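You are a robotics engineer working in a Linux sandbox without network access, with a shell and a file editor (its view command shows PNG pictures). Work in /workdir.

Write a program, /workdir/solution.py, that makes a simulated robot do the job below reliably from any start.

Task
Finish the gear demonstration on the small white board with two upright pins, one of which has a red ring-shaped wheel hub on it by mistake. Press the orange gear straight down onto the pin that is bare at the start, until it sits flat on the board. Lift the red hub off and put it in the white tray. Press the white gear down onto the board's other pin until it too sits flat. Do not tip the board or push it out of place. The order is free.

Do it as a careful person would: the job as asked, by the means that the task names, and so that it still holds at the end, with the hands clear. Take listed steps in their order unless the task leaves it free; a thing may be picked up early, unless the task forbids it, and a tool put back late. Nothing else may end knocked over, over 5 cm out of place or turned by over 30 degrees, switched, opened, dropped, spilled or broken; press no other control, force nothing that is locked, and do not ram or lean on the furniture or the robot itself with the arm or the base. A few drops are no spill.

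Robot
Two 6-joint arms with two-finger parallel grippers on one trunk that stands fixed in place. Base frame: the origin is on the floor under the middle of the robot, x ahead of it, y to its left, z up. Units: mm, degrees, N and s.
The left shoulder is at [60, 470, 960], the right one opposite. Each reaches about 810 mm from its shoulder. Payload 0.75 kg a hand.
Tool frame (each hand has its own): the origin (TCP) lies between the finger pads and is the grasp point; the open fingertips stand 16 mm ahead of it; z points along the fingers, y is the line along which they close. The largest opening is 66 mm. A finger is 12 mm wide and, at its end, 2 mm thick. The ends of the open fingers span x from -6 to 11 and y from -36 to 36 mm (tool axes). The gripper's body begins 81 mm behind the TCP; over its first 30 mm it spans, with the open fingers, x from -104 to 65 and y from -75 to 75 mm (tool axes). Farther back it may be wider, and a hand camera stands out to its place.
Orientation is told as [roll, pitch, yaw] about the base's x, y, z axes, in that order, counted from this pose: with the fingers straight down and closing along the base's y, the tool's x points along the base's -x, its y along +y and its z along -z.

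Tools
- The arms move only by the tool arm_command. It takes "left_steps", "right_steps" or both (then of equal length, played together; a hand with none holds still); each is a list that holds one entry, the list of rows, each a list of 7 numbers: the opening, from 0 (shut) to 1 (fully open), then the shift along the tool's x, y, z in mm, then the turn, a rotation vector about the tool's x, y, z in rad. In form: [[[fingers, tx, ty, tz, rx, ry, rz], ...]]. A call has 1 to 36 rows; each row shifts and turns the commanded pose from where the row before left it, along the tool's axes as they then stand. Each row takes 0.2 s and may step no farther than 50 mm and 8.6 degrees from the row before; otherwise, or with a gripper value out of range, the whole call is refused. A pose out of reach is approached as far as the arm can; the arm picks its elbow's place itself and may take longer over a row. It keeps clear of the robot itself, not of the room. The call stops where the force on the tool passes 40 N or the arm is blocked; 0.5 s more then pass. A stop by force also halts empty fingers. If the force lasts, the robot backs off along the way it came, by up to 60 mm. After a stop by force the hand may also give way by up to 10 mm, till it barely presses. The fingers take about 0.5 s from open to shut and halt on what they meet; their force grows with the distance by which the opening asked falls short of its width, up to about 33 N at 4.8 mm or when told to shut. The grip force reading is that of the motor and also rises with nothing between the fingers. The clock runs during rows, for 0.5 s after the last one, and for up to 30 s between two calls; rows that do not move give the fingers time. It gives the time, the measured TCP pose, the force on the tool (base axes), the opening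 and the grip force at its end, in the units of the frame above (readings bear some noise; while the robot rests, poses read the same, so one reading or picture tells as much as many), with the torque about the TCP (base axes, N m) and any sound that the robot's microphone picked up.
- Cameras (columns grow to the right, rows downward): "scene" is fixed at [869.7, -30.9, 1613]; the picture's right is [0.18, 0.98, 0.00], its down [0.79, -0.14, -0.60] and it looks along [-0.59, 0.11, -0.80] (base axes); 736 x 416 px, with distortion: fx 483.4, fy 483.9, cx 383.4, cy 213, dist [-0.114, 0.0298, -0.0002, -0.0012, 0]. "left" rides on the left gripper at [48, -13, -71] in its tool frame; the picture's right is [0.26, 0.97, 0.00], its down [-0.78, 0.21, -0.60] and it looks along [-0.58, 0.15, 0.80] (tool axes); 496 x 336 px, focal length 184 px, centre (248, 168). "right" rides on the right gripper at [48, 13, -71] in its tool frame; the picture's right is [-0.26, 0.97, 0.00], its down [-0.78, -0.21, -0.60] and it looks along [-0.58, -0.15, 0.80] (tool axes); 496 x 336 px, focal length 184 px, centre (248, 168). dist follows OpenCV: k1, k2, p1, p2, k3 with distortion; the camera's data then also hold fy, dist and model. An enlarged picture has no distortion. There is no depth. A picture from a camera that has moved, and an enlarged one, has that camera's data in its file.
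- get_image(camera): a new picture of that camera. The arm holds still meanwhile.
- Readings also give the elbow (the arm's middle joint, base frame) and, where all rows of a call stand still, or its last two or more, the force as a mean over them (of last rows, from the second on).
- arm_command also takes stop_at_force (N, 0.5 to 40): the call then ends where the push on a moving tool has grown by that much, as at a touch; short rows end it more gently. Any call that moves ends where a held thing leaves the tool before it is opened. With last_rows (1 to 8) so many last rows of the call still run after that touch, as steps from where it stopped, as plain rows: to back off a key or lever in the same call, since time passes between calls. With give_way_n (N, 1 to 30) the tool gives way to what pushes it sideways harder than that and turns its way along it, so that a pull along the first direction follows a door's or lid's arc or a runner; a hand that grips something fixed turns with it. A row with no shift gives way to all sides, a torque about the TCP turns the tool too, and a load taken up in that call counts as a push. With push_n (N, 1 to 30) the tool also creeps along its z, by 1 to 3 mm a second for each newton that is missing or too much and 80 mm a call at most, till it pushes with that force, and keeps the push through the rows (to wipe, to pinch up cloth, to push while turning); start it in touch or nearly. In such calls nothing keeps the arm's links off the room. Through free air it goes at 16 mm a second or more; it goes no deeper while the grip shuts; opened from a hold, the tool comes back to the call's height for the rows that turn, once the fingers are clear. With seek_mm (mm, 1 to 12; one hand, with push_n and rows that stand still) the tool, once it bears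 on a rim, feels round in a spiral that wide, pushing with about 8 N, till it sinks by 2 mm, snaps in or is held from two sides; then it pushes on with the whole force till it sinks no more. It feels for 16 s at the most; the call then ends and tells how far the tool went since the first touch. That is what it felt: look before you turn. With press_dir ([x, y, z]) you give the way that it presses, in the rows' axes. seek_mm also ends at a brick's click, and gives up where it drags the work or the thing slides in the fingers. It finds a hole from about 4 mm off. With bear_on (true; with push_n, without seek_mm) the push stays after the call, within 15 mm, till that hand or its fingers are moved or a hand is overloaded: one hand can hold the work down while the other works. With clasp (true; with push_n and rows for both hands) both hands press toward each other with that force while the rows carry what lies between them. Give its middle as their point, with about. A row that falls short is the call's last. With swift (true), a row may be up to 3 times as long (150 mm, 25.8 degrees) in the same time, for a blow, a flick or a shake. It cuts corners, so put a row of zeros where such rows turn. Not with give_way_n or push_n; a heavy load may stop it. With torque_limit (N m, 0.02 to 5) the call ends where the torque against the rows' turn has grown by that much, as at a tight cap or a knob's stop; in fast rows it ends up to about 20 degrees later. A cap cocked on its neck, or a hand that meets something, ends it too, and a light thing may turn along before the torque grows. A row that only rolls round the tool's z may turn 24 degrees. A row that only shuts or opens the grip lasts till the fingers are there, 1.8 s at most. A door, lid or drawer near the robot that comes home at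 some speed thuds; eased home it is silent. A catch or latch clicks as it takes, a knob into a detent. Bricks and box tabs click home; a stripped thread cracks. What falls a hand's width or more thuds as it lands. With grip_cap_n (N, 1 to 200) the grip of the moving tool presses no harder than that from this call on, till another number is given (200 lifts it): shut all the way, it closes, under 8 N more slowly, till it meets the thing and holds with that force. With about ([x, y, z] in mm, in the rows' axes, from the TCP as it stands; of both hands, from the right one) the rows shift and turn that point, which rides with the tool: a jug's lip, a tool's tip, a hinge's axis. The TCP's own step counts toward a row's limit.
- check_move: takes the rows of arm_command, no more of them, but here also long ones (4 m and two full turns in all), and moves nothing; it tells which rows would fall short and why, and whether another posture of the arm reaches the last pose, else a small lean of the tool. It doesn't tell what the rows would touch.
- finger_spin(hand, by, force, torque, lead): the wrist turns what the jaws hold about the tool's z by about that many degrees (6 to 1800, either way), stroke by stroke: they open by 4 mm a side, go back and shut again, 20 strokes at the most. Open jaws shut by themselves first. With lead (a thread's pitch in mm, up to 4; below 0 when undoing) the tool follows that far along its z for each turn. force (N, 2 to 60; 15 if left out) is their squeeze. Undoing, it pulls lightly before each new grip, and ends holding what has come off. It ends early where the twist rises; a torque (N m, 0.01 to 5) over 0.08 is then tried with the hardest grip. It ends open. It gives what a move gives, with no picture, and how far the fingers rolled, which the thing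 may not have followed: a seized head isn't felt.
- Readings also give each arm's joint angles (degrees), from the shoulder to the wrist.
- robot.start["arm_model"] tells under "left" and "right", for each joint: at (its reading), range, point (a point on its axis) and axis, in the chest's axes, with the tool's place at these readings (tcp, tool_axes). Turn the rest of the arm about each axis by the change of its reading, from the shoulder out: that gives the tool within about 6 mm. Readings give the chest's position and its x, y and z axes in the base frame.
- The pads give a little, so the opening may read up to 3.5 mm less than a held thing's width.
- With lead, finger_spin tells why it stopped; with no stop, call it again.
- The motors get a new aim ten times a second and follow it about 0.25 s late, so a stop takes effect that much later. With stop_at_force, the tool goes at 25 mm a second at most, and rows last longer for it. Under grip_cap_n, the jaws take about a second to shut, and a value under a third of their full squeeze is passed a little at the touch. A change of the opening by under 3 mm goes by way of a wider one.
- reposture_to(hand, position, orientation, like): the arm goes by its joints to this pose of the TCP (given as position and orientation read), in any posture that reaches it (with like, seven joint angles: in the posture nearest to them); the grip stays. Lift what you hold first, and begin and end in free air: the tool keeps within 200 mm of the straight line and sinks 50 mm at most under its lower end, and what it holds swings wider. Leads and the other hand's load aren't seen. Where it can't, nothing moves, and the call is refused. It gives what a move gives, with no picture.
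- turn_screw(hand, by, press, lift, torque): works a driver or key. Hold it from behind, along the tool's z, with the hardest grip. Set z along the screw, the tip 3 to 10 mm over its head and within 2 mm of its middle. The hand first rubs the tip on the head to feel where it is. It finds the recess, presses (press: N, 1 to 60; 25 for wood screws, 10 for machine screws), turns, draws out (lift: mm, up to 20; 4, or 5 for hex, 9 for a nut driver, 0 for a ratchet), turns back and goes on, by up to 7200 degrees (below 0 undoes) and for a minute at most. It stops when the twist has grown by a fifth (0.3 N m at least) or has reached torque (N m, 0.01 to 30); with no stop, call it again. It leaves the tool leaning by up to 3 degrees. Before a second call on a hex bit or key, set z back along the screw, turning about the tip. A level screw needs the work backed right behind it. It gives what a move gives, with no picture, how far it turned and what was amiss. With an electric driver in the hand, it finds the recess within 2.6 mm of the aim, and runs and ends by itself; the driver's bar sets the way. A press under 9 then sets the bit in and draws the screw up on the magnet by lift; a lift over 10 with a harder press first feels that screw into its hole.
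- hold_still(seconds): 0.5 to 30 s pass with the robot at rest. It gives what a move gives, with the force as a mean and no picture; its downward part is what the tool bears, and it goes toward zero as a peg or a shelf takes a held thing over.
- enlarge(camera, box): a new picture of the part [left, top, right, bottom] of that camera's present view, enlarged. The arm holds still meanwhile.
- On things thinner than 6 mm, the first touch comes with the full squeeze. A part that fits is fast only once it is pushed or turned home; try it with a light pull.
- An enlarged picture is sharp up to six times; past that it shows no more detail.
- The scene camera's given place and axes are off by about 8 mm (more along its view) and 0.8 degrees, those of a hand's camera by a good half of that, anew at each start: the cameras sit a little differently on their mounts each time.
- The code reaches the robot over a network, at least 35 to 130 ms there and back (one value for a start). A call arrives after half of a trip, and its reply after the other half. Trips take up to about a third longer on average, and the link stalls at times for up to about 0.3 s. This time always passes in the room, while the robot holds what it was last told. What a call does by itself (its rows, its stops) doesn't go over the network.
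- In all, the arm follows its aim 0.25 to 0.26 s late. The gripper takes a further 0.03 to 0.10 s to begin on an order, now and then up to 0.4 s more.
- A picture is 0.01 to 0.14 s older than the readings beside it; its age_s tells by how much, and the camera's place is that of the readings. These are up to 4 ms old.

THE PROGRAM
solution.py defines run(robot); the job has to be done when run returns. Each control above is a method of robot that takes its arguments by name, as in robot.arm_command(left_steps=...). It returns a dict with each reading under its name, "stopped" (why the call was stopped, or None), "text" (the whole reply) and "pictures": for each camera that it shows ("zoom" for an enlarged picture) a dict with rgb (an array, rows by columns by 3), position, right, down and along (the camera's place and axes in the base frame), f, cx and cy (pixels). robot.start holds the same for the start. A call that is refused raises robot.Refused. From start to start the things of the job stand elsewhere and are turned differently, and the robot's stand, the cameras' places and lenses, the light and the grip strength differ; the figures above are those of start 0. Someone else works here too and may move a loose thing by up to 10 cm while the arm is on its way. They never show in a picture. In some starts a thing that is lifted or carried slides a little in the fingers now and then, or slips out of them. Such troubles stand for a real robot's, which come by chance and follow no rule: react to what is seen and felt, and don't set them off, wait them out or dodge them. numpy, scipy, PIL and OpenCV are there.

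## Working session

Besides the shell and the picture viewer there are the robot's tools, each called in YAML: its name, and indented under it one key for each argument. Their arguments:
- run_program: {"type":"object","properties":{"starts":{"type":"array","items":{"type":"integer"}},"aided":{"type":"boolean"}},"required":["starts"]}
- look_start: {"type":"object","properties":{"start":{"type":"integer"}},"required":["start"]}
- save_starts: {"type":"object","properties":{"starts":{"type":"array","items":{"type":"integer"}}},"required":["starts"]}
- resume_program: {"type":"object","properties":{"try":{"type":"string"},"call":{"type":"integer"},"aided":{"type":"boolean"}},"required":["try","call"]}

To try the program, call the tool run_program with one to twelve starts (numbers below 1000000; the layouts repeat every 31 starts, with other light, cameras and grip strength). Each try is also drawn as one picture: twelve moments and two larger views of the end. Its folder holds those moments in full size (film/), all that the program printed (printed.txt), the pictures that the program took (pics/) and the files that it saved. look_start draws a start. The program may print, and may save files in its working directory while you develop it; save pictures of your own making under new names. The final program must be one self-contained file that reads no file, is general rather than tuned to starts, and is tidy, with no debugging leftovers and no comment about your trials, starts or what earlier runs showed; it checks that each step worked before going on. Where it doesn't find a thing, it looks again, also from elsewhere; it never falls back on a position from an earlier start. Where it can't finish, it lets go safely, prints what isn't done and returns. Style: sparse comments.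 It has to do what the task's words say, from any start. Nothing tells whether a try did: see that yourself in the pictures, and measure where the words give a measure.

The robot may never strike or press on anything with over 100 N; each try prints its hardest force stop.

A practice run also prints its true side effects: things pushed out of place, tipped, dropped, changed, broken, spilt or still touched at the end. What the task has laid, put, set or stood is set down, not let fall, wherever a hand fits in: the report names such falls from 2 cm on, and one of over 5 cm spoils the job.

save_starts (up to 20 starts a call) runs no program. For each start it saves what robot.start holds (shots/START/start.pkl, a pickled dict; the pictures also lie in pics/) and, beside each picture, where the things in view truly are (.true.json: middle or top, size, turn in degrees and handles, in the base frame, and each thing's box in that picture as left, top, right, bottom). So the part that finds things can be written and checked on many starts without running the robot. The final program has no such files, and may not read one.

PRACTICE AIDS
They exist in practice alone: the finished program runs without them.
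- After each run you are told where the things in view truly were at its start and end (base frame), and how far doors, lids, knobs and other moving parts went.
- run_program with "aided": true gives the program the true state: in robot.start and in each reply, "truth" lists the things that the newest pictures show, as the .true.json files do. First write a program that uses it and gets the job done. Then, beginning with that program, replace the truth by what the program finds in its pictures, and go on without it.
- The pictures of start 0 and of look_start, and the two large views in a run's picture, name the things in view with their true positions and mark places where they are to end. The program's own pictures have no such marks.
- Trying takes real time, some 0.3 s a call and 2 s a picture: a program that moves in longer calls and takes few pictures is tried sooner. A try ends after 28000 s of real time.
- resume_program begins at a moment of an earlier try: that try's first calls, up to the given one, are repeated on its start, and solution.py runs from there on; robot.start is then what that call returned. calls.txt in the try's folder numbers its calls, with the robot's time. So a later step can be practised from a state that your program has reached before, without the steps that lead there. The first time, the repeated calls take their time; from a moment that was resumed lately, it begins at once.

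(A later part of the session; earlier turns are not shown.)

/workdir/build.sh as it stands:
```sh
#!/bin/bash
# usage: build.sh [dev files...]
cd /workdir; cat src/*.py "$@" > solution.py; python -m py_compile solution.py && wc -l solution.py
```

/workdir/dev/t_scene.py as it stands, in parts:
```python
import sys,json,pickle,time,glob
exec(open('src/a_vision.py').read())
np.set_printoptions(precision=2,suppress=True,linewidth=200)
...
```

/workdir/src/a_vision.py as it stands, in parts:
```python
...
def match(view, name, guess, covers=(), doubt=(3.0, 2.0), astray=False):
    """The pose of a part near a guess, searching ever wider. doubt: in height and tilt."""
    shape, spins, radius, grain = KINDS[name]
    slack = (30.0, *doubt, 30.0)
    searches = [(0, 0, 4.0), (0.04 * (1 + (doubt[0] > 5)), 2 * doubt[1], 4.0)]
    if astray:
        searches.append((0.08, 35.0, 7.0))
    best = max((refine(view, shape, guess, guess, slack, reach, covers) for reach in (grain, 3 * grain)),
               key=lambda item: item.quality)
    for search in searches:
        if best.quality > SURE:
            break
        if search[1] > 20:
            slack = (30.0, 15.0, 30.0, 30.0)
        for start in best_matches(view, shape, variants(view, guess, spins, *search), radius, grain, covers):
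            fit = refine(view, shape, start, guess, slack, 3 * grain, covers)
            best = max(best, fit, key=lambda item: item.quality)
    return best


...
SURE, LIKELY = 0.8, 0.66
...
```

```bash
cd /workdir && awk '$1>28 && $1<68' runs/012_start3/trace.txt | cut -c1-165 | grep -v 'TRUE gear (' ; awk '/BRING white/{f=1} f' runs/012_start3/trace.txt | grep -E 'OVER|TRUE gear b|!!|board q|orange q|RELEASE' | cut -c1-150
```

```text
  29.8      l n6 tool [349.9  68.  959.9] cmd-read [ 2.6 -3.7 32. ] F [ 0.5  0.6 -7.8] w 48.2 move err [-0.8  -1.4   0.59] [-0.3  0.2 -0.4]
  29.8   #5 orange q 0.90 s 0.09 [348.19  69.78 940.22] yaw 7.1 tilt 0.70 d [-0.9 -1.   0.2] 0.0s
  29.8 MOUNT left
  32.1      l n7 tool [453.3 100.6 958.7] cmd-read [ 4.3 -1.8 14.7] F [-8.9  6.4  0.3] w 48.2 move err [ 1.3   1.09 -0.37] [ 0.1 -0.1  0.3]
  32.1   #6 orange q 0.81 s 0.16 [451.19 102.23 939.32] yaw 35.3 tilt 0.46 d [ 0.2 -0.  -0. ] 0.0s
  32.1   #7 board q 0.97 s 0.07 [480.95  99.75 902.13] yaw -0.6 tilt 1.01 d [ 1.1 -1.1  2.1] 0.1s
  32.1   OVER board True load-goal [ 0.68  1.7  29.59] tilt 0.86 held [ 5.98  0.39 19.41] rise 1.1 [ 1.77  1.47 -0.48]
  35.0      l n10 tool [452.  100.4 947.7] cmd-read [ 0.9 -4.1  9.9] F [ 2.2 -1.8  6.1] w 48.2 settle err [-0.36  1.15 -0.97] [ 0.1 -0.1 -0.1]
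  35.0   #8 orange q 0.77 s 0.16 [450.07 102.05 927.8 ] yaw 34.9 tilt 0.12 d [-0.  0.  0.] 23.7s
  35.0   #9 board q 0.95 s 0.07 [480.33 100.3  899.82] yaw -0.8 tilt 0.05 d [ 0.1 -0.2 -0.2] 0.1s
  35.0   OVER board True load-goal [-0.26  1.34 20.  ] tilt 0.14 held [ 5.99  0.39 19.38] rise 1.3 [ 1.76  1.51 -0.48]
  56.6      l n10 tool [452.5  99.2 948.8] cmd-read [ 0.8 -3.8  9.5] F [ 3.  -1.9  5.3] w 48.2 settle err [0.05 0.03 0.15] [ 0.  -0.   0.3]
  56.6   #10 orange q 0.82 s 0.15 [450.17 100.54 929.42] yaw 35.3 tilt 0.11 d [ 0.  0. -0.] 0.0s
  56.6   #11 board q 0.95 s 0.06 [480.25 100.03 900.23] yaw -0.7 tilt 0.06 d [-0.  -0.3  0.2] 0.1s
  56.6   OVER board True load-goal [-0.09  0.1  21.18] tilt 0.16 held [ 5.98  0.4  19.4 ] rise 1.0 [ 1.7   1.52 -0.47]
  58.5      l n5 tool [452.3  98.9 939.8] cmd-read [ 1.1 -3.6  9.5] F [ 2.5 -1.8  6. ] w 48.2
  58.5        TRUE wheel hub (507.0, 101.0, 913.0, 0.0, 0)
  58.5        TRUE gear board (479.0, 105.0, 913.0, 0.0, 0)
  60.5      l n7 tool [452.1  98.9 926.7] cmd-read [ 1.3 -3.6  9.4] F [ 3.  -1.8  7.4] w 48.1
  60.5   #12 orange q 0.78 s 0.19 [449.6  100.38 906.93] yaw 35.4 tilt 0.24 d [-0.1  0.1  0.1] 27.6s
  60.5   #13 board q 0.90 s 0.06 [479.79 100.25 899.72] yaw -0.9 tilt 0.20 d [-0.5  0.2 -0.3] 0.1s
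  60.5   OVER board True load-goal [-0.17 -0.3  -0.76] tilt 0.12 held [ 6.11  0.5  19.28] rise 1.3 [ 1.89  1.48 -0.51]
  60.5 RELEASE left
  60.5        TRUE gear board (479.0, 104.0, 913.0, 0.0, 0)
 165.5   #33 orange q 0.93 s 0.21 [446.06  96.94 906.54] yaw 36.8 tilt 0.43 d [-0.4  0.1 -1.5] 0.0s
 165.5   #34 board q 0.84 s 0.14 [476.73  97.21 901.73] yaw 1.1 tilt 0.16 d [ 0.5 -0.   1.7] 0.1s
 165.5   OVER board True load-goal [-1.14  0.93 29.87] tilt 0.60 held [ 4.72  0.38 20.24] rise 1.8 [ 2.33  0.61 -0.6 ]
 168.5   #36 orange q 0.89 s 0.16 [446.07  96.66 906.53] yaw 36.9 tilt 0.06 d [-0.5 -0.  -1.5] 0.0s
 168.5   #37 board q 0.87 s 0.12 [476.44  97.26 901.24] yaw 1.1 tilt 0.17 d [0.4 0.1 1.2] 0.1s
 168.5   OVER board True load-goal [-0.88  1.57 17.38] tilt 0.51 held [ 4.8   0.35 20.16] rise 2.0 [ 2.37  0.46 -0.61]
 171.6   #39 orange q 0.91 s 0.17 [446.06  96.52 906.69] yaw 36.9 tilt 0.28 d [-0.5 -0.1 -1.3] 0.0s
 171.6   #40 board q 0.78 s 0.11 [476.31  97.25 901.25] yaw 1.1 tilt 0.25 d [0.4 0.1 1.2] 2.0s
 171.6   OVER board True load-goal [-1.16 -0.11 18.11] tilt 0.48 held [ 4.77  0.35 20.16] rise 1.9 [ 2.31  0.52 -0.6 ]
 176.4   #42 orange q 0.92 s 0.19 [445.98  96.34 906.94] yaw 36.9 tilt 0.22 d [-0.5 -0.3 -1.1] 0.0s
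 176.4   #43 board q 0.92 s 0.12 [476.25  96.81 901.19] yaw 1.1 tilt 0.18 d [ 0.4 -0.1  1.2] 0.1s
 176.4   OVER board True load-goal [-0.51  0.43 20.75] tilt 0.38 held [ 4.83  0.35 20.1 ] rise 1.7 [ 2.32  0.59 -0.6 ]
 178.3        TRUE gear board (476.0, 101.0, 913.0, 1.0, 0)
 180.3   #45 orange q 0.86 s 0.13 [445.63  96.29 906.69] yaw 36.7 tilt 0.20 d [-0.8 -0.  -1.3] 0.0s
 180.3   #46 board q 0.92 s 0.06 [476.08  96.95 901.02] yaw 0.9 tilt 0.29 d [0.5 0.  1. ] 0.1s
 180.3   OVER board True load-goal [-0.45 -0.37 -0.42] tilt 0.43 held [ 4.94  0.35 20.  ] rise 1.9 [ 2.44  0.54 -0.62]
 180.3 RELEASE left
 180.3        TRUE gear board (475.0, 101.0, 913.0, 1.0, 0)
 204.4   #47 board q 0.92 s 0.06 [475.27  95.48 900.37] yaw 1.1 tilt 0.44 d [-0.8 -1.3  0.4] 0.1s
```

```bash
cd /workdir && awk '$1>60.4 && $1<112' runs/012_start3/trace.txt | cut -c1-165 | tail -n +6; grep -n 'TRUE gear board' runs/012_start3/trace.txt
```

```text
  60.5        TRUE gear (449.0, 104.0, 913.0, -39.0, 0)
  60.5        TRUE gear board (479.0, 104.0, 913.0, 0.0, 0)
  83.8      l n2 tool [452.   98.4 927.1] cmd-read [ 2.3 -3.7 16.6] F [-6.3  6.5 -1.3] w 48.1
  83.8        TRUE gear (446.0, 101.0, 912.0, -38.0, 0)
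  83.8        TRUE wheel hub (505.0, 98.0, 913.0, 1.0, 0)
  83.8        TRUE gear board (477.0, 101.0, 913.0, 1.0, 0)
  85.4      l n4 tool [451.9  98.6 927.2] cmd-read [ 2.4 -3.9 16.5] F [-7.9  8.7 -2.6] w 57.1
  87.0      l n5 tool [452.   97.8 949.1] cmd-read [ 1.9 -4.1 37.5] F [ 0.5  1.1 -7.7] w 57.1 move err [ 0.1 -0.8 -0.1] [ 0.1  0.  -0.2]
  87.0   in_place orange True [-0.17 -0.3  -0.76] yaw 36.3 tilt 0.12
  87.0 CHECK left orange
  88.9      l n6 tool [ 466.1  111.8 1032.8] cmd-read [ 2.8 -0.7 14.5] F [-17.5  15.2  -8.9] w 66.4 move err [-0.74  0.26  0.78] [ 0.1 -0.1  0. ]
  88.9   #14 board q 0.91 s 0.06 [476.    98.69 899.55] yaw 1.2 tilt 0.64 d [-3.8 -1.5 -0.4] 0.1s
  88.9   #15 orange q 0.92 s 0.19 [446.43  96.85 906.22] yaw 37.2 tilt 0.88 d [ 0.1  0.5 -1. ] 0.0s
  88.9   in_place orange True [-0.06  0.23 -1.78] yaw 36.0 tilt 0.88
  88.9 BRING hub
  88.9 LOCATE left hub
  90.7      l n4 tool [494.8 104.7 978.4] cmd-read [ 5.5 -0.6 15.1] F [-16.4  14.   -4. ] w 66.4 move err [ 0.26 -1.02  0.51] [-0.1 -0.1 -0.1]
  90.7   #16 hub q 0.98 s 0.14 [505.27  93.85 907.48] yaw 0.9 tilt 0.08 d [ 4.8 -6.9 -0.5] 0.1s
  90.7   in_place hub False [ 11.68 235.39   5.  ] yaw 0.9 tilt 0.00
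  90.7 PICK left hub 15
  93.9      l n11 tool [504.3  95.3 943.3] cmd-read [ 1.8 -3.7 11.6] F [-5.9  5.7  1.6] w 66.4 settle err [-0.7   1.25 -1.92] [-0.   0.3  0.1]
  93.9   #17 hub q 0.91 s 0.11 [504.72  93.86 908.6 ] yaw 0.4 tilt 0.23 d [-0.5 -0.   0.6] 0.0s
  95.5      l n4 tool [503.8  95.5 932. ] cmd-read [ 2.3 -3.9 10.4] F [ 3.  -2.3  6.2] w 66.4
  96.5      l n2 tool [503.8  95.4 929.9] cmd-read [ 2.3 -3.8 11.8] F [-1.5  0.9  4.1] w 66.4
  96.5        TRUE wheel hub (506.0, 98.0, 913.0, 1.0, 0)
  98.3      l n5 tool [504.1  95.1 929.7] cmd-read [ 2.  -3.5 12. ] F [-15.5  13.7  -0.3] w 50.4
  98.3        TRUE wheel hub (505.0, 98.0, 947.0, 1.0, 0)
 100.0      l n5 tool [503.7  94.9 962.8] cmd-read [ 2.  -3.1 40.6] F [ 0.4  0.  -9.1] w 50.4 move err [-0.4 -0.2  1.9] [-0.1 -0.   0.2]
 100.0   #18 hub q 0.99 s 0.11 [505.34  93.37 941.49] yaw 0.3 tilt 0.20 d [ 0.6  0.5 -0.1] 0.0s
 100.0 SET_DOWN left [384.98 -11.5  900.  ] yaw 0.0 tilt 0.00
 100.0        TRUE wheel hub (388.0, -5.0, 945.0, -14.0, 0)
 102.6      l n9 tool [386.   -9.1 960.5] cmd-read [ 0.3 -5.  15.9] F [-10.   17.7  -5. ] w 50.4 move err [ 2.32  0.91 -0.46] [-0.  -0.1  0.2]
 102.6   #19 hub q 0.91 s 0.10 [387.21 -10.86 939.05] yaw -14.9 tilt 0.15 d [ 0. -0. -0.] 0.0s
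 102.6        TRUE wheel hub (385.0, -5.0, 911.0, -14.0, 0)
 104.9      l n7 tool [383.8  -9.3 926.8] cmd-read [ 0.3 -4.6 11.1] F [ 2.5 -2.   6.4] w 50.4 move err [ 0.12  0.71 -1.17] [0.2 0.1 0.1]
 104.9        TRUE wheel hub (385.0, -6.0, 906.0, -14.0, 0)
 106.3      l n4 tool [383.6 -10.  921.1] cmd-read [ 0.5 -3.9 11. ] F [ 3.1 -1.7  7.5] w 50.4
 106.3        TRUE wheel hub (386.0, -6.0, 906.0, -14.0, 0)
 107.5      l n3 tool [383.7 -10.8 921.3] cmd-read [ 0.4 -3.1  7.8] F [  7.6 -10.   12.7] w 50.4
 107.5 RELEASE left
 107.5        TRUE wheel hub (386.0, -7.0, 906.0, -14.0, 0)
 108.5      l n2 tool [383.6 -10.9 921.4] cmd-read [ 1.5 -4.4 17.7] F [-6.7 10.3 -1. ] w 50.4
 108.5        TRUE wheel hub (386.0, -7.0, 905.0, -14.0, 0)
 110.3      l n4 tool [383.6 -11.  921.4] cmd-read [ 1.5 -4.3 17.7] F [-6.   9.3 -0.2] w 58.5
5:   0.0        TRUE gear board (480.0, 105.0, 913.0, 0.0, 0)
56:  58.5        TRUE gear board (479.0, 105.0, 913.0, 0.0, 0)
63:  60.5        TRUE gear board (479.0, 104.0, 913.0, 0.0, 0)
67:  83.8        TRUE gear board (477.0, 101.0, 913.0, 1.0, 0)
198: 178.3        TRUE gear board (476.0, 101.0, 913.0, 1.0, 0)
207: 180.3        TRUE gear board (475.0, 101.0, 913.0, 1.0, 0)
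```

```bash
cd /workdir && sed -n 22,36p runs/012_start3/calls.txt | cut -c1-140; cat > solution.py <<'E'
import numpy as np
def show(r,tag):
    T=r['truth']; T=T.get('things',T) if isinstance(T,dict) else T
    print(tag,r['time'],r['left_position'],r['left_width'],r['left_wrist_force'],[(t['centre'],t['yaw']) for t in T if t['name'] in('gear board','bored gear')])
def run(robot):
    for k in range(6):
        r=robot.hold_still(seconds=1+k)
        show(r,'hold')
E
```

```text
22 56.6 s arm_command
23 56.8 s enlarge
24 58.5 s arm_command
25 60.5 s arm_command
26 60.6 s enlarge
27 83.8 s arm_command
28 85.4 s arm_command
29 87.0 s arm_command
30 88.9 s arm_command
31 89.0 s enlarge
32 90.7 s arm_command
33 90.8 s enlarge
34 93.9 s arm_command
35 94.0 s enlarge
36 95.5 s arm_command
```

resume_program:
  try: "012_start3"
  call: 26
  aided: true

```text
start 3: the program ran to its end; ended at 85 s after 6 calls; force stops 0; side effects: pin gear orange is still touched; picture: runs/013_start3/film.png
truly, at the start (base frame, mm): bored gear middle [351.0, 79.0, 904.0], turned -68.0 degrees; first gear pin top [450.0, 105.0, 908.0], turned -90.0 degrees; wheel hub middle [508.0, 101.0, 913.0], turned 0.0 degrees; white sorting tray top [470.0, -135.0, 903.0], turned 0.0 degrees; bored gear middle [481.0, 249.0, 904.0], turned 7.0 degrees; second gear pin top [508.0, 105.0, 908.0], turned -90.0 degrees; sorting tray middle [470.0, -135.0, 911.0], turned 0.0 degrees; gear board middle [480.0, 105.0, 913.0], turned 0.0 degrees; third island drawer middle [436.0, -233.0, 784.0], slid to 0.0 (shut 0.0, open 312.0); second island drawer middle [436.0, 351.0, 784.0], slid to 0.0 (shut 0.0, open 312.0); printed cube middle [650.0, 55.0, 914.0], turned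 25.0 degrees; glue stick middle [590.0, 450.0, 948.0], turned 0.0 degrees
truly, at the end (base frame, mm): bored gear middle [448.0, 104.0, 912.0], turned -40.0 degrees; first gear pin top [449.0, 104.0, 908.0], turned -90.0 degrees; wheel hub middle [507.0, 101.0, 913.0], turned 0.0 degrees; white sorting tray top [470.0, -135.0, 903.0], turned 0.0 degrees; bored gear middle [481.0, 249.0, 904.0], turned 7.0 degrees; second gear pin top [507.0, 104.0, 908.0], turned -90.0 degrees; gear board middle [479.0, 104.0, 913.0], turned 0.0 degrees; printed cube middle [650.0, 55.0, 914.0], turned 25.0 degrees; sorting tray middle [470.0, -135.0, 911.0], turned 0.0 degrees; second island drawer middle [436.0, 351.0, 784.0], slid to 0.0 (shut 0.0, open 312.0); white printer model dial middle [615.0, -475.0, 940.0], turned to -0.0 degrees (shut 0.0, open 60.0); third island drawer middle [436.0, -233.0, 784.0], slid to 0.0 (shut 0.0, open 312.0); glue stick middle [590.0, 450.0, 948.0], turned 0.0 degrees; hex driver middle [690.0, 470.0, 910.0], turned 80.0 degrees; memory stick middle [740.0, -195.0, 905.0], turned 30.0 degrees; white printer bed carriage middle [673.0, -625.0, 1021.0], slid to -0.0 (shut -50.0, open 30.0)
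truly, parts that move: third island drawer slides from 0 (shut) to 312 (open) mm: 0 at the start, 0 to 0 on the way, 0 at the end; second island drawer slides from 0 (shut) to 312 (open) mm: 0 at the start, 0 to 0 on the way, 0 at the end; second pull-out board slides from 0 (shut) to 300 (open) mm: 0 at the start, 0 to 0 on the way, 0 at the end; white printer model dial turns from 0 (shut) to 60 (open) degrees: -0 at the start, -0 to -0 on the way, -0 at the end; white printer bed carriage slides from -50 (shut) to 30 (open) mm: -0 at the start, -0 to -0 on the way, -0 at the end; third pull-out board slides from 0 (shut) to 300 (open) mm: 0 at the start, 0 to 0 on the way, 0 at the end
hold 62.0 [451.6, 98.4, 925.7] 48.1 [2.9, -1.1, 8.4] [([448.0, 104.0, 912.0], -40.0), ([481.0, 249.0, 904.0], 7.0), ([479.0, 105.0, 913.0], 0.0)]
hold 64.6 [451.6, 98.3, 925.7] 48.1 [2.3, -2.4, 8.8] [([448.0, 104.0, 912.0], -40.0), ([481.0, 249.0, 904.0], 7.0), ([479.0, 104.0, 913.0], 0.0)]
hold 68.2 [451.6, 98.3, 925.7] 48.1 [2.0, -1.2, 8.3] [([448.0, 104.0, 912.0], -40.0), ([481.0, 249.0, 904.0], 7.0), ([479.0, 104.0, 913.0], 0.0)]
hold 72.8 [451.7, 98.2, 925.7] 48.1 [1.2, -1.0, 7.4] [([448.0, 104.0, 912.0], -40.0), ([481.0, 249.0, 904.0], 7.0), ([479.0, 104.0, 913.0], 0.0)]
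hold 78.4 [451.7, 98.1, 925.7] 48.1 [0.8, 0.0, 7.7] [([448.0, 104.0, 912.0], -40.0), ([481.0, 249.0, 904.0], 7.0), ([479.0, 104.0, 913.0], 0.0)]
hold 85.0 [451.7, 98.0, 925.7] 48.1 [0.1, 0.0, 7.3] [([448.0, 104.0, 912.0], -40.0), ([481.0, 249.0, 904.0], 7.0), ([479.0, 104.0, 913.0], 0.0)]
```

```bash
cd /workdir && cat > solution.py <<'E'
import numpy as np,time
from scipy.spatial.transform import Rotation
def show(r,tag):
    T=r['truth']; T=T.get('things',T) if isinstance(T,dict) else T
    print(tag,r['time'],r['left_position'],r['left_orientation'],r['left_wrist_force'],[(t['centre'],t['yaw']) for t in T if t['name'] in('gear board','bored gear')][::2])
def run(robot):
    time.sleep(23)
    r=robot.hold_still(seconds=0.5); show(r,'slept')
    R=Rotation.from_euler('xyz',r['left_orientation'],degrees=True).as_matrix()@np.diag([-1,1,-1])
    for k in range(6):
        r=robot.arm_command(left_steps=[[[0,*(R.T@[0.3,0,2]).tolist(),0,0,0]]]); show(r,'up')
E
```

```text
(no output)
```

resume_program:
  try: "012_start3"
  call: 26
  aided: true

```text
start 3: the program ran to its end; ended at 89 s after 7 calls; force stops 0; side effects: pin gear orange is still touched; picture: runs/014_start3/film.png
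truly, at the start (base frame, mm): bored gear middle [351.0, 79.0, 904.0], turned -68.0 degrees; first gear pin top [450.0, 105.0, 908.0], turned -90.0 degrees; wheel hub middle [508.0, 101.0, 913.0], turned 0.0 degrees; white sorting tray top [470.0, -135.0, 903.0], turned 0.0 degrees; bored gear middle [481.0, 249.0, 904.0], turned 7.0 degrees; second gear pin top [508.0, 105.0, 908.0], turned -90.0 degrees; sorting tray middle [470.0, -135.0, 911.0], turned 0.0 degrees; gear board middle [480.0, 105.0, 913.0], turned 0.0 degrees; third island drawer middle [436.0, -233.0, 784.0], slid to 0.0 (shut 0.0, open 312.0); second island drawer middle [436.0, 351.0, 784.0], slid to 0.0 (shut 0.0, open 312.0); printed cube middle [650.0, 55.0, 914.0], turned 25.0 degrees; glue stick middle [590.0, 450.0, 948.0], turned 0.0 degrees
truly, at the end (base frame, mm): bored gear middle [448.0, 105.0, 918.0], turned -40.0 degrees; first gear pin top [448.0, 105.0, 908.0], turned -90.0 degrees; wheel hub middle [506.0, 101.0, 913.0], turned 0.0 degrees; white sorting tray top [470.0, -135.0, 903.0], turned 0.0 degrees; bored gear middle [481.0, 249.0, 904.0], turned 7.0 degrees; second gear pin top [506.0, 105.0, 908.0], turned -90.0 degrees; gear board middle [478.0, 105.0, 913.0], turned 0.0 degrees; printed cube middle [650.0, 55.0, 914.0], turned 25.0 degrees; sorting tray middle [470.0, -135.0, 911.0], turned 0.0 degrees; printed cube middle [720.0, -35.0, 914.0], turned 50.0 degrees; white printer model dial middle [615.0, -475.0, 940.0], turned to -0.0 degrees (shut 0.0, open 60.0); third island drawer middle [436.0, -233.0, 784.0], slid to 0.0 (shut 0.0, open 312.0); glue stick middle [590.0, 450.0, 948.0], turned 0.0 degrees; hex driver middle [690.0, 470.0, 910.0], turned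 80.0 degrees; memory stick middle [740.0, -195.0, 905.0], turned 30.0 degrees; white printer bed carriage middle [673.0, -625.0, 1021.0], slid to -0.0 (shut -50.0, open 30.0)
truly, parts that move: third island drawer slides from 0 (shut) to 312 (open) mm: 0 at the start, 0 to 0 on the way, 0 at the end; second island drawer slides from 0 (shut) to 312 (open) mm: 0 at the start, 0 to 0 on the way, 0 at the end; white printer model dial turns from 0 (shut) to 60 (open) degrees: -0 at the start, -0 to -0 on the way, -0 at the end; white printer bed carriage slides from -50 (shut) to 30 (open) mm: -0 at the start, -0 to -0 on the way, -0 at the end
slept 84.5 [451.9, 98.0, 925.9] [1.9, -11.3, -27.0] [1.2, 0.2, 6.8] [([448.0, 104.0, 912.0], -40.0), ([479.0, 104.0, 913.0], 0.0)]
up 85.3 [451.9, 98.0, 925.9] [1.9, -11.3, -27.0] [-8.7, 8.8, 1.4] [([448.0, 104.0, 912.0], -40.0), ([479.0, 104.0, 913.0], 0.0)]
up 86.1 [451.4, 98.5, 926.0] [2.0, -11.1, -27.0] [-12.3, 12.1, -2.3] [([448.0, 104.0, 913.0], -40.0), ([479.0, 104.0, 913.0], 0.0)]
up 86.9 [451.0, 98.8, 927.2] [2.1, -10.7, -27.0] [-14.1, 14.6, -3.7] [([448.0, 105.0, 914.0], -40.0), ([479.0, 105.0, 913.0], 0.0)]
up 87.7 [450.9, 98.9, 927.7] [2.1, -10.6, -26.9] [-13.9, 12.7, -2.9] [([447.0, 105.0, 915.0], -40.0), ([479.0, 105.0, 913.0], 0.0)]
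up 88.5 [450.9, 99.0, 929.2] [2.1, -10.6, -26.9] [-14.0, 13.6, -3.8] [([447.0, 105.0, 916.0], -40.0), ([478.0, 105.0, 913.0], 0.0)]
up 89.3 [451.1, 98.7, 930.9] [2.1, -10.6, -26.9] [-13.8, 14.2, -4.4] [([448.0, 105.0, 918.0], -40.0), ([478.0, 105.0, 913.0], 0.0)]
```

```bash
cd /workdir && cat > solution.py <<'E'
import numpy as np,time
def show(r,tag):
    T=r['truth']; T=T.get('things',T) if isinstance(T,dict) else T
    print(tag,r['time'],r['left_position'],r['left_orientation'],r['left_joint angles'],[(t['centre'],t['yaw']) for t in T if t['name'] in('gear board','bored gear')][::2])
def run(robot):
    show(robot.start,'start'); print(robot.start['text'][:600])
    r=robot.hold_still(seconds=1); show(r,'hold')
    robot.enlarge(camera='left',box=[60,40,440,300])
E
```

```text
(no output)
```

resume_program:
  try: "012_start3"
  call: 27
  aided: true

```text
start 3: the program ran to its end; ended at 85 s after 2 calls; force stops 0; side effects: pin gear orange is still touched; picture: runs/015_start3/film.png
truly, at the start (base frame, mm): bored gear middle [351.0, 79.0, 904.0], turned -68.0 degrees; first gear pin top [450.0, 105.0, 908.0], turned -90.0 degrees; wheel hub middle [508.0, 101.0, 913.0], turned 0.0 degrees; white sorting tray top [470.0, -135.0, 903.0], turned 0.0 degrees; bored gear middle [481.0, 249.0, 904.0], turned 7.0 degrees; second gear pin top [508.0, 105.0, 908.0], turned -90.0 degrees; sorting tray middle [470.0, -135.0, 911.0], turned 0.0 degrees; gear board middle [480.0, 105.0, 913.0], turned 0.0 degrees; third island drawer middle [436.0, -233.0, 784.0], slid to 0.0 (shut 0.0, open 312.0); second island drawer middle [436.0, 351.0, 784.0], slid to 0.0 (shut 0.0, open 312.0); printed cube middle [650.0, 55.0, 914.0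], turned 25.0 degrees; glue stick middle [590.0, 450.0, 948.0], turned 0.0 degrees
truly, at the end (base frame, mm): bored gear middle [448.0, 104.0, 913.0], turned -40.0 degrees; first gear pin top [449.0, 104.0, 908.0], turned -90.0 degrees; wheel hub middle [507.0, 101.0, 913.0], turned 0.0 degrees; white sorting tray top [470.0, -135.0, 903.0], turned 0.0 degrees; bored gear middle [481.0, 249.0, 904.0], turned 7.0 degrees; second gear pin top [507.0, 104.0, 908.0], turned -90.0 degrees; gear board middle [479.0, 104.0, 913.0], turned 0.0 degrees; printed cube middle [650.0, 55.0, 914.0], turned 25.0 degrees; sorting tray middle [470.0, -135.0, 911.0], turned 0.0 degrees; printed cube middle [720.0, -35.0, 914.0], turned 50.0 degrees; white printer model dial middle [615.0, -475.0, 940.0], turned to -0.0 degrees (shut 0.0, open 60.0); third island drawer middle [436.0, -233.0, 784.0], slid to 0.0 (shut 0.0, open 312.0); glue stick middle [590.0, 450.0, 948.0], turned 0.0 degrees; hex driver middle [690.0, 470.0, 910.0], turned 80.0 degrees; memory stick middle [740.0, -195.0, 905.0], turned 30.0 degrees; white printer bed carriage middle [673.0, -625.0, 1021.0], slid to -0.0 (shut -50.0, open 30.0)
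truly, parts that move: third island drawer slides from 0 (shut) to 312 (open) mm: 0 at the start, 0 to 0 on the way, 0 at the end; second island drawer slides from 0 (shut) to 312 (open) mm: 0 at the start, 0 to 0 on the way, 0 at the end; white printer model dial turns from 0 (shut) to 60 (open) degrees: -0 at the start, -0 to -0 on the way, -0 at the end; white printer bed carriage slides from -50 (shut) to 30 (open) mm: -0 at the start, -0 to -0 on the way, -0 at the end
start 83.5 [451.8, 98.0, 926.0] [1.8, -11.2, -27.0] [45.5, 32.4, 0.0, 69.0, -5.7, 68.6, 20.2] [([448.0, 104.0, 913.0], -40.0), ([479.0, 104.0, 913.0], 0.0)]
time: 83.5
left_position: [451.8, 98.0, 926.0]
left_orientation: [1.8, -11.2, -27.0]
left_wrist_force: [-7.0, 6.2, -2.0]
left_moment: [-0.16, -0.37, -0.03]
left_width: 48.1
left_grasp_force: 21.7
left_joint angles: [45.5, 32.4, 0.0, 69.0, -5.7, 68.6, 20.2]
left_elbow: [205.9, 321.8, 1179.0]
right_position: [319.2, -401.6, 1091.0]
right_orientation: [-0.4, -5.3, 14.9]
right_wrist_force: [1.0, 0.5, -0.2]
right_moment: [0.0, 0.0, -0.02]
right_width: 65.9
right_grasp_force: 0.0
right_joint angles: [15.1, -20.4, 0.0, 105.0, -0.4, 90.2, 0.2]
right_elbow: [12.8, -481.7, 1262.8]
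left joints allow a tu
hold 85.1 [451.8, 97.9, 926.0] [1.7, -11.2, -26.9] [45.4, 32.4, 0.0, 69.0, -5.6, 68.6, 20.2] [([448.0, 104.0, 913.0], -40.0), ([479.0, 104.0, 913.0], 0.0)]
```

```bash
cd /workdir && python - <<'E'
p='src/a_vision.py'; s=open(p).read()
a='''    searches = [(0, 0, 4.0), (0.04 * (1 + (doubt[0] > 5)), 2 * doubt[1], 4.0)]
    if astray:
        searches.append((0.08, 35.0, 7.0))
'''
assert a in s
a='''        if best.quality > SURE:
            break
        if search[1] > 20:
'''
assert a in s
s=s.replace(a,'''        if best.quality > (LIKELY if search[1] > 20 else SURE):
            break
        if search[1] > 20:
''')
open(p,'w').write(s)
E
./build.sh dev/hooks.py; rm -rf runs/01[345]_*
cat > dev/rep.py <<'E'
import sys,glob,re
for run in sorted(glob.glob('/workdir/runs/'+sys.argv[1]),key=lambda r:int(r.split('start')[1])):
    L=open(run+'/trace.txt').read().split('\n')
    print('==',run[14:],L[-2][:7],'pics',sum('#' in l for l in L))
    phase='';pend=[];out=[];n=0;low=[];slow=0
    for l in L:
        m=re.match(r' *([\d.]+) ([A-Z_]{3,}) ?(.*)',l)
        if m and m[2] in('PICK','MOUNT','SET_DOWN','RELEASE','CHECK','LET_GO','BRING'):
            if n: out.append(f'{phase}:{n}looks'); n=0
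            phase=m[2]+'@'+m[1]
            if m[2] in('PICK',): out.append('['+m[3].replace('left','L').replace('right','R')+']')
            if m[2]=='LET_GO': out.append(phase)
        if 'OVER' in l and 'OVERV' not in l: n+=1
        if 'OVER' in l and 'False' in l: out.append('OVERFALSE@'+l.split()[0])
        if 'TRUE gear board' in l: out.append(phase.split('@')[0][:4]+l.split('board')[1].replace('.0','').replace(' ','').replace('913,','')+'@'+l.split()[0])
        if '!!' in l or 'Error' in l: out.append(l.strip()[:120])
        if ' spot ' in l and float(l.split()[0])>8: out.append('spot@'+l.split()[0]+l.split()[2])
        m=re.search(r'#(\d+) (\w+) q ([\d.]+).* ([\d.]+)s$',l)
        if m:
            slow+=float(m[4])
            if float(m[3])<0.76: low.append(f'#{m[1]}{m[2][0]}{m[3]}')
    print('  ',' '.join(out)); print('   low',' '.join(low[:25]),f'cpu {slow:.0f}')
E
```

```text
1262 solution.py
```

run_program:
  starts: [1,22,13,12,17,30]
  aided: true

```text
start 1: the program ran to its end; ended at 134 s after 95 calls; force stops 0; side effects: none; picture: runs/016_start1/film.png
truly, at the start (base frame, mm): bored gear middle [379.0, -4.0, 904.0], turned -139.0 degrees; first gear pin top [485.0, 70.0, 908.0], turned -90.0 degrees; wheel hub middle [543.0, 66.0, 913.0], turned 0.0 degrees; white sorting tray top [505.0, -170.0, 903.0], turned 0.0 degrees; bored gear middle [457.0, 235.0, 904.0], turned -24.0 degrees; second gear pin top [543.0, 70.0, 908.0], turned -90.0 degrees; sorting tray middle [505.0, -170.0, 911.0], turned 0.0 degrees; gear board middle [515.0, 70.0, 913.0], turned 0.0 degrees; second island drawer middle [436.0, 251.0, 784.0], slid to 0.0 (shut 0.0, open 312.0); third island drawer middle [436.0, -333.0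, 784.0], slid to 0.0 (shut 0.0, open 312.0); glue stick middle [590.0, 350.0, 948.0], turned 0.0 degrees
truly, at the end (base frame, mm): bored gear middle [483.0, 69.0, 912.0], turned -120.0 degrees; first gear pin top [484.0, 69.0, 908.0], turned -90.0 degrees; wheel hub middle [504.0, -170.0, 908.0], turned -37.0 degrees; white sorting tray top [505.0, -170.0, 903.0], turned 0.0 degrees; bored gear middle [542.0, 68.0, 912.0], turned -42.0 degrees; second gear pin top [542.0, 69.0, 908.0], turned -90.0 degrees; glue stick middle [590.0, 350.0, 948.0], turned 0.0 degrees; third island drawer middle [436.0, -333.0, 784.0], slid to 0.0 (shut 0.0, open 312.0); sorting tray middle [505.0, -170.0, 911.0], turned 0.0 degrees; second island drawer middle [436.0, 251.0, 784.0], slid to 0.0 (shut 0.0, open 312.0); hex driver middle [690.0, 370.0, 910.0], turned 80.0 degrees; gear board middle [514.0, 69.0, 913.0], turned 0.0 degrees; third pull-out board middle [478.0, -333.0, 681.0], slid to 0.0 (shut 0.0, open 300.0)
truly, parts that move: second island drawer slides from 0 (shut) to 312 (open) mm: 0 at the start, 0 to 0 on the way, 0 at the end; third island drawer slides from 0 (shut) to 312 (open) mm: 0 at the start, 0 to 0 on the way, 0 at the end; white printer model dial turns from 0 (shut) to 60 (open) degrees: -0 at the start, -0 to -0 on the way, -0 at the end; third pull-out board slides from 0 (shut) to 300 (open) mm: 0 at the start, 0 to 0 on the way, 0 at the end; second pull-out board slides from 0 (shut) to 300 (open) mm: 0 at the start, 0 to 0 on the way, 0 at the end; wheel hub rib slides from 0 (shut) to 2 (open) mm: -0 at the start, -0 to -0 on the way, -0 at the end
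Done: both gears sit on their pins and the hub is in the tray.

start 22: the program ran to its end; ended at 255 s after 168 calls; force stops 0; side effects: none; picture: runs/016_start22/film.png
truly, at the start (base frame, mm): bored gear middle [539.0, -178.0, 904.0], turned 5.0 degrees; first gear pin top [500.0, -72.0, 908.0], turned -90.0 degrees; wheel hub middle [558.0, -74.0, 913.0], turned 0.0 degrees; white sorting tray top [520.0, -312.0, 903.0], turned 0.0 degrees; bored gear middle [458.0, 151.0, 904.0], turned -121.0 degrees; second gear pin top [558.0, -72.0, 908.0], turned -90.0 degrees; gear board middle [530.0, -72.0, 913.0], turned 0.0 degrees; second island drawer middle [486.0, 201.0, 784.0], slid to 0.0 (shut 0.0, open 312.0); fourth island drawer middle [486.0, -968.0, 784.0], slid to 0.0 (shut 0.0, open 312.0); white printer home button middle [605.0, -973.0, 939.0], slid to -0.0 (shut 0.0, open 3.0); white printer model dial middle [665.0, -625.0, 940.0], turned to -0.0 degrees (shut 0.0, open 60.0); white printer load and eject button middle [605.0, -1010.0, 939.0], slid to -0.0 (shut 0.0, open 3.0); white printer bed carriage middle [723.0, -775.0, 1021.0], slid to -0.0 (shut -50.0, open 30.0); white printer build plate middle [723.0, -775.0, 1057.0], turned -90.0 degrees; glue stick middle [640.0, 300.0, 948.0], turned 0.0 degrees
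truly, at the end (base frame, mm): bored gear middle [500.0, -75.0, 912.0], turned 8.0 degrees; first gear pin top [500.0, -75.0, 908.0], turned -90.0 degrees; wheel hub middle [487.0, -314.0, 908.0], turned -13.0 degrees; white sorting tray top [520.0, -312.0, 903.0], turned 0.0 degrees; bored gear middle [557.0, -75.0, 912.0], turned -148.0 degrees; second gear pin top [558.0, -75.0, 908.0], turned -90.0 degrees; sorting tray middle [520.0, -312.0, 911.0], turned 0.0 degrees; third island drawer middle [486.0, -383.0, 784.0], slid to 0.0 (shut 0.0, open 312.0); glue stick middle [640.0, 300.0, 948.0], turned 0.0 degrees; second island drawer middle [486.0, 201.0, 784.0], slid to 0.0 (shut 0.0, open 312.0); gear board middle [530.0, -75.0, 913.0], turned 0.0 degrees
truly, parts that move: second island drawer slides from 0 (shut) to 312 (open) mm: 0 at the start, 0 to 0 on the way, 0 at the end; fourth island drawer slides from 0 (shut) to 312 (open) mm: 0 at the start, 0 to 0 on the way, 0 at the end; white printer home button slides from 0 (shut) to 3 (open) mm: -0 at the start, -0 to -0 on the way, -0 at the end; white printer model dial turns from 0 (shut) to 60 (open) degrees: -0 at the start, -0 to -0 on the way, -0 at the end; white printer load and eject button slides from 0 (shut) to 3 (open) mm: -0 at the start, -0 to -0 on the way, -0 at the end; white printer bed carriage slides from -50 (shut) to 30 (open) mm: -0 at the start, -0 to -0 on the way, -0 at the end; third island drawer slides from 0 (shut) to 312 (open) mm: 0 at the start, 0 to 0 on the way, 0 at the end; second pull-out board slides from 0 (shut) to 300 (open) mm: 0 at the start, 0 to 0 on the way, 0 at the end
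Done: both gears sit on their pins and the hub is in the tray.
 186.6 !! FAIL in mount the board cannot be made out under the gear

start 13: the program ran to its end; ended at 153 s after 99 calls; force stops 0; side effects: none; picture: runs/016_start13/film.png
truly, at the start (base frame, mm): bored gear middle [471.0, 52.0, 904.0], turned -11.0 degrees; first gear pin top [542.0, 170.0, 908.0], turned -90.0 degrees; wheel hub middle [600.0, 166.0, 913.0], turned 0.0 degrees; white sorting tray top [562.0, -70.0, 903.0], turned 0.0 degrees; bored gear middle [519.0, 268.0, 904.0], turned 48.0 degrees; second gear pin top [600.0, 170.0, 908.0], turned -90.0 degrees; sorting tray middle [562.0, -70.0, 911.0], turned 0.0 degrees; third island drawer middle [436.0, -233.0, 784.0], slid to 0.0 (shut 0.0, open 312.0); gear board middle [572.0, 170.0, 913.0], turned 0.0 degrees; second island drawer middle [436.0, 351.0, 784.0], slid to 0.0 (shut 0.0, open 312.0); glue stick middle [590.0, 450.0, 948.0], turned 0.0 degrees
truly, at the end (base frame, mm): bored gear middle [538.0, 170.0, 912.0], turned 2.0 degrees; first gear pin top [539.0, 170.0, 908.0], turned -91.0 degrees; wheel hub middle [564.0, -69.0, 908.0], turned -30.0 degrees; white sorting tray top [562.0, -70.0, 903.0], turned 0.0 degrees; bored gear middle [597.0, 168.0, 912.0], turned 38.0 degrees; second gear pin top [597.0, 169.0, 908.0], turned -91.0 degrees; glue stick middle [590.0, 450.0, 948.0], turned 0.0 degrees; second island drawer middle [436.0, 351.0, 784.0], slid to 0.0 (shut 0.0, open 312.0); white printer model dial middle [615.0, -475.0, 940.0], turned to -0.0 degrees (shut 0.0, open 60.0); third island drawer middle [436.0, -233.0, 784.0], slid to 0.0 (shut 0.0, open 312.0); gear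 board middle [569.0, 169.0, 913.0], turned -1.0 degrees; hex driver middle [690.0, 470.0, 910.0], turned 80.0 degrees; white printer bed carriage middle [673.0, -625.0, 1021.0], slid to -0.0 (shut -50.0, open 30.0); white printer build plate middle [673.0, -625.0, 1057.0], turned -90.0 degrees; white printer gantry middle [658.0, -625.0, 1232.0], slid to -0.0 (shut -100.0, open 10.0); second pull-out board middle [478.0, 351.0, 681.0], slid to 0.0 (shut 0.0, open 300.0)
truly, parts that move: third island drawer slides from 0 (shut) to 312 (open) mm: 0 at the start, 0 to 0 on the way, 0 at the end; second island drawer slides from 0 (shut) to 312 (open) mm: 0 at the start, 0 to 0 on the way, 0 at the end; second pull-out board slides from 0 (shut) to 300 (open) mm: 0 at the start, 0 to 0 on the way, 0 at the end; white printer bed carriage slides from -50 (shut) to 30 (open) mm: -0 at the start, -0 to -0 on the way, -0 at the end; white printer gantry slides from -100 (shut) to 10 (open) mm: -0 at the start, -0 to -0 on the way, -0 at the end; wheel hub rib slides from 0 (shut) to 2 (open) mm: -0 at the start, -0 to -0 on the way, -0 at the end; third pull-out board slides from 0 (shut) to 300 (open) mm: 0 at the start, 0 to 0 on the way, 0 at the end; white printer model dial turns from 0 (shut) to 60 (open) degrees: -0 at the start, -0 to -0 on the way, -0 at the end
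Done: both gears sit on their pins and the hub is in the tray.

start 12: the program ran to its end; ended at 106 s after 74 calls; force stops 0; side effects: none; picture: runs/016_start12/film.png
truly, at the start (base frame, mm): bored gear middle [334.0, 52.0, 904.0], turned 69.0 degrees; first gear pin top [317.0, 170.0, 908.0], turned -90.0 degrees; wheel hub middle [375.0, 166.0, 913.0], turned 0.0 degrees; white sorting tray top [337.0, -70.0, 903.0], turned 0.0 degrees; bored gear middle [318.0, 308.0, 904.0], turned -125.0 degrees; second gear pin top [375.0, 170.0, 908.0], turned -90.0 degrees; white printer model dial middle [615.0, -475.0, 940.0], turned to -0.0 degrees (shut 0.0, open 60.0); gear board middle [347.0, 170.0, 913.0], turned 0.0 degrees; white printer bed carriage middle [673.0, -625.0, 1021.0], slid to -0.0 (shut -50.0, open 30.0); white printer build plate middle [673.0, -625.0, 1057.0], turned -90.0 degrees; third island drawer middle [436.0, -233.0, 784.0], slid to 0.0 (shut 0.0, open 312.0); printed cube middle [517.0, 120.0, 914.0], turned 25.0 degrees; sorting tray middle [337.0, -70.0, 911.0], turned 0.0 degrees; memory stick middle [607.0, -130.0, 905.0], turned 30.0 degrees; second island drawer middle [436.0, 351.0, 784.0], slid to 0.0 (shut 0.0, open 312.0)
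truly, at the end (base frame, mm): bored gear middle [315.0, 169.0, 912.0], turned 89.0 degrees; first gear pin top [316.0, 170.0, 908.0], turned -90.0 degrees; wheel hub middle [340.0, -70.0, 908.0], turned -23.0 degrees; white sorting tray top [337.0, -70.0, 903.0], turned 0.0 degrees; bored gear middle [373.0, 169.0, 912.0], turned -71.0 degrees; second gear pin top [374.0, 169.0, 908.0], turned -90.0 degrees; gear board middle [346.0, 170.0, 913.0], turned 0.0 degrees; glue stick middle [590.0, 450.0, 948.0], turned 0.0 degrees; white printer model dial middle [615.0, -475.0, 940.0], turned to -0.0 degrees (shut 0.0, open 60.0); third island drawer middle [436.0, -233.0, 784.0], slid to 0.0 (shut 0.0, open 312.0); sorting tray middle [337.0, -70.0, 911.0], turned 0.0 degrees; printed cube middle [517.0, 120.0, 914.0], turned 25.0 degrees; hex driver middle [690.0, 470.0, 910.0], turned 80.0 degrees; white printer bed carriage middle [673.0, -625.0, 1021.0], slid to -0.0 (shut -50.0, open 30.0); white printer build plate middle [673.0, -625.0, 1057.0], turned -90.0 degrees; memory stick middle [607.0, -130.0, 905.0], turned 30.0 degrees
truly, parts that move: white printer model dial turns from 0 (shut) to 60 (open) degrees: -0 at the start, -0 to -0 on the way, -0 at the end; white printer bed carriage slides from -50 (shut) to 30 (open) mm: -0 at the start, -0 to -0 on the way, -0 at the end; third island drawer slides from 0 (shut) to 312 (open) mm: 0 at the start, 0 to 0 on the way, 0 at the end; second island drawer slides from 0 (shut) to 312 (open) mm: 0 at the start, 0 to 0 on the way, 0 at the end; second pull-out board slides from 0 (shut) to 300 (open) mm: 0 at the start, 0 to 0 on the way, 0 at the end; wheel hub rib slides from 0 (shut) to 2 (open) mm: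 -0 at the start, -0 to -0 on the way, -0 at the end
Done: both gears sit on their pins and the hub is in the tray.

start 17: the program ran to its end; ended at 293 s after 164 calls; force stops 0; side effects: none; picture: runs/016_start17/film.png
truly, at the start (base frame, mm): bored gear middle [428.0, 22.0, 904.0], turned 62.0 degrees; first gear pin top [392.0, 120.0, 908.0], turned -90.0 degrees; wheel hub middle [450.0, 116.0, 913.0], turned 0.0 degrees; white sorting tray top [412.0, -120.0, 903.0], turned 0.0 degrees; bored gear middle [378.0, 247.0, 904.0], turned 84.0 degrees; second gear pin top [450.0, 120.0, 908.0], turned -90.0 degrees; gear board middle [422.0, 120.0, 913.0], turned 0.0 degrees; white printer home button middle [605.0, -873.0, 939.0], slid to -0.0 (shut 0.0, open 3.0); white printer model dial middle [665.0, -525.0, 940.0], turned to -0.0 degrees (shut 0.0, open 60.0); white printer bed carriage middle [723.0, -675.0, 1021.0], slid to -0.0 (shut -50.0, open 30.0); white printer build plate middle [723.0, -675.0, 1057.0], turned -90.0 degrees; fourth island drawer middle [486.0, -868.0, 784.0], slid to 0.0 (shut 0.0, open 312.0); white printer gantry middle [708.0, -675.0, 1232.0], slid to -0.0 (shut -100.0, open 10.0); printed cube middle [592.0, 70.0, 914.0], turned 25.0 degrees; white printer print head middle [705.0, -675.0, 1249.0], slid to 0.0 (shut -90.0, open 90.0); sorting tray middle [412.0, -120.0, 911.0], turned 0.0 degrees
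truly, at the end (base frame, mm): bored gear middle [394.0, 113.0, 912.0], turned 50.0 degrees; first gear pin top [395.0, 114.0, 908.0], turned -89.0 degrees; wheel hub middle [413.0, -118.0, 908.0], turned -14.0 degrees; bored gear middle [454.0, 115.0, 912.0], turned 84.0 degrees; second gear pin top [453.0, 115.0, 908.0], turned -89.0 degrees; sorting tray middle [412.0, -120.0, 911.0], turned 0.0 degrees; glue stick middle [640.0, 400.0, 948.0], turned 0.0 degrees; gear board middle [425.0, 114.0, 913.0], turned 1.0 degrees; second island drawer middle [486.0, 301.0, 784.0], slid to 0.0 (shut 0.0, open 312.0); third island drawer middle [486.0, -283.0, 784.0], slid to 0.0 (shut 0.0, open 312.0); white printer model dial middle [665.0, -525.0, 940.0], turned to -0.0 degrees (shut 0.0, open 60.0)
truly, parts that move: white printer home button slides from 0 (shut) to 3 (open) mm: -0 at the start, -0 to -0 on the way, -0 at the end; white printer model dial turns from 0 (shut) to 60 (open) degrees: -0 at the start, -0 to -0 on the way, -0 at the end; white printer bed carriage slides from -50 (shut) to 30 (open) mm: -0 at the start, -0 to -0 on the way, -0 at the end; fourth island drawer slides from 0 (shut) to 312 (open) mm: 0 at the start, 0 to 0 on the way, 0 at the end; white printer gantry slides from -100 (shut) to 10 (open) mm: -0 at the start, -0 to -0 on the way, -0 at the end; white printer print head slides from -90 (shut) to 90 (open) mm: 0 at the start, 0 to 0 on the way, 0 at the end; second island drawer slides from 0 (shut) to 312 (open) mm: 0 at the start, 0 to 0 on the way, 0 at the end; third island drawer slides from 0 (shut) to 312 (open) mm: 0 at the start, 0 to 0 on the way, 0 at the end
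Done: both gears sit on their pins and the hub is in the tray.
  94.3 !! FAIL in pick the orange is not where it was

start 30: the program ran to its end; ended at 151 s after 98 calls; force stops 0; side effects: none; picture: runs/016_start30/film.png
truly, at the start (base frame, mm): bored gear middle [538.0, 35.0, 904.0], turned -159.0 degrees; first gear pin top [534.0, 170.0, 908.0], turned -90.0 degrees; wheel hub middle [592.0, 166.0, 913.0], turned 0.0 degrees; white sorting tray top [554.0, -70.0, 903.0], turned 0.0 degrees; bored gear middle [433.0, 300.0, 904.0], turned -77.0 degrees; second gear pin top [592.0, 170.0, 908.0], turned -90.0 degrees; gear board middle [564.0, 170.0, 913.0], turned 0.0 degrees; second island drawer middle [486.0, 351.0, 784.0], slid to 0.0 (shut 0.0, open 312.0); glue stick middle [640.0, 450.0, 948.0], turned 0.0 degrees; sorting tray middle [554.0, -70.0, 911.0], turned 0.0 degrees; third island drawer middle [486.0, -233.0, 784.0], slid to 0.0 (shut 0.0, open 312.0); hex driver middle [740.0, 470.0, 910.0], turned 80.0 degrees; printed cube middle [734.0, 120.0, 914.0], turned 25.0 degrees; second pull-out board middle [528.0, 351.0, 681.0], slid to 0.0 (shut 0.0, open 300.0)
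truly, at the end (base frame, mm): bored gear middle [538.0, 174.0, 912.0], turned -134.0 degrees; first gear pin top [538.0, 174.0, 908.0], turned -89.0 degrees; wheel hub middle [555.0, -70.0, 908.0], turned -39.0 degrees; white sorting tray top [554.0, -70.0, 903.0], turned 0.0 degrees; bored gear middle [595.0, 174.0, 912.0], turned -95.0 degrees; second gear pin top [596.0, 175.0, 908.0], turned -89.0 degrees; second island drawer middle [486.0, 351.0, 784.0], slid to 0.0 (shut 0.0, open 312.0); glue stick middle [640.0, 450.0, 948.0], turned 0.0 degrees; gear board middle [568.0, 175.0, 913.0], turned 1.0 degrees; white printer model dial middle [665.0, -475.0, 940.0], turned to -0.0 degrees (shut 0.0, open 60.0); third island drawer middle [486.0, -233.0, 784.0], slid to 0.0 (shut 0.0, open 312.0); sorting tray middle [554.0, -70.0, 911.0], turned 0.0 degrees; hex driver middle [740.0, 470.0, 910.0], turned 80.0 degrees
truly, parts that move: second island drawer slides from 0 (shut) to 312 (open) mm: 0 at the start, 0 to 0 on the way, 0 at the end; third island drawer slides from 0 (shut) to 312 (open) mm: 0 at the start, 0 to 0 on the way, 0 at the end; second pull-out board slides from 0 (shut) to 300 (open) mm: 0 at the start, 0 to 0 on the way, 0 at the end; white printer model dial turns from 0 (shut) to 60 (open) degrees: -0 at the start, -0 to -0 on the way, -0 at the end; wheel hub rib slides from 0 (shut) to 2 (open) mm: -0 at the start, -0 to -0 on the way, -0 at the end; third pull-out board slides from 0 (shut) to 300 (open) mm: 0 at the start, 0 to 0 on the way, 0 at the end
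Done: both gears sit on their pins and the hub is in the tray.
```

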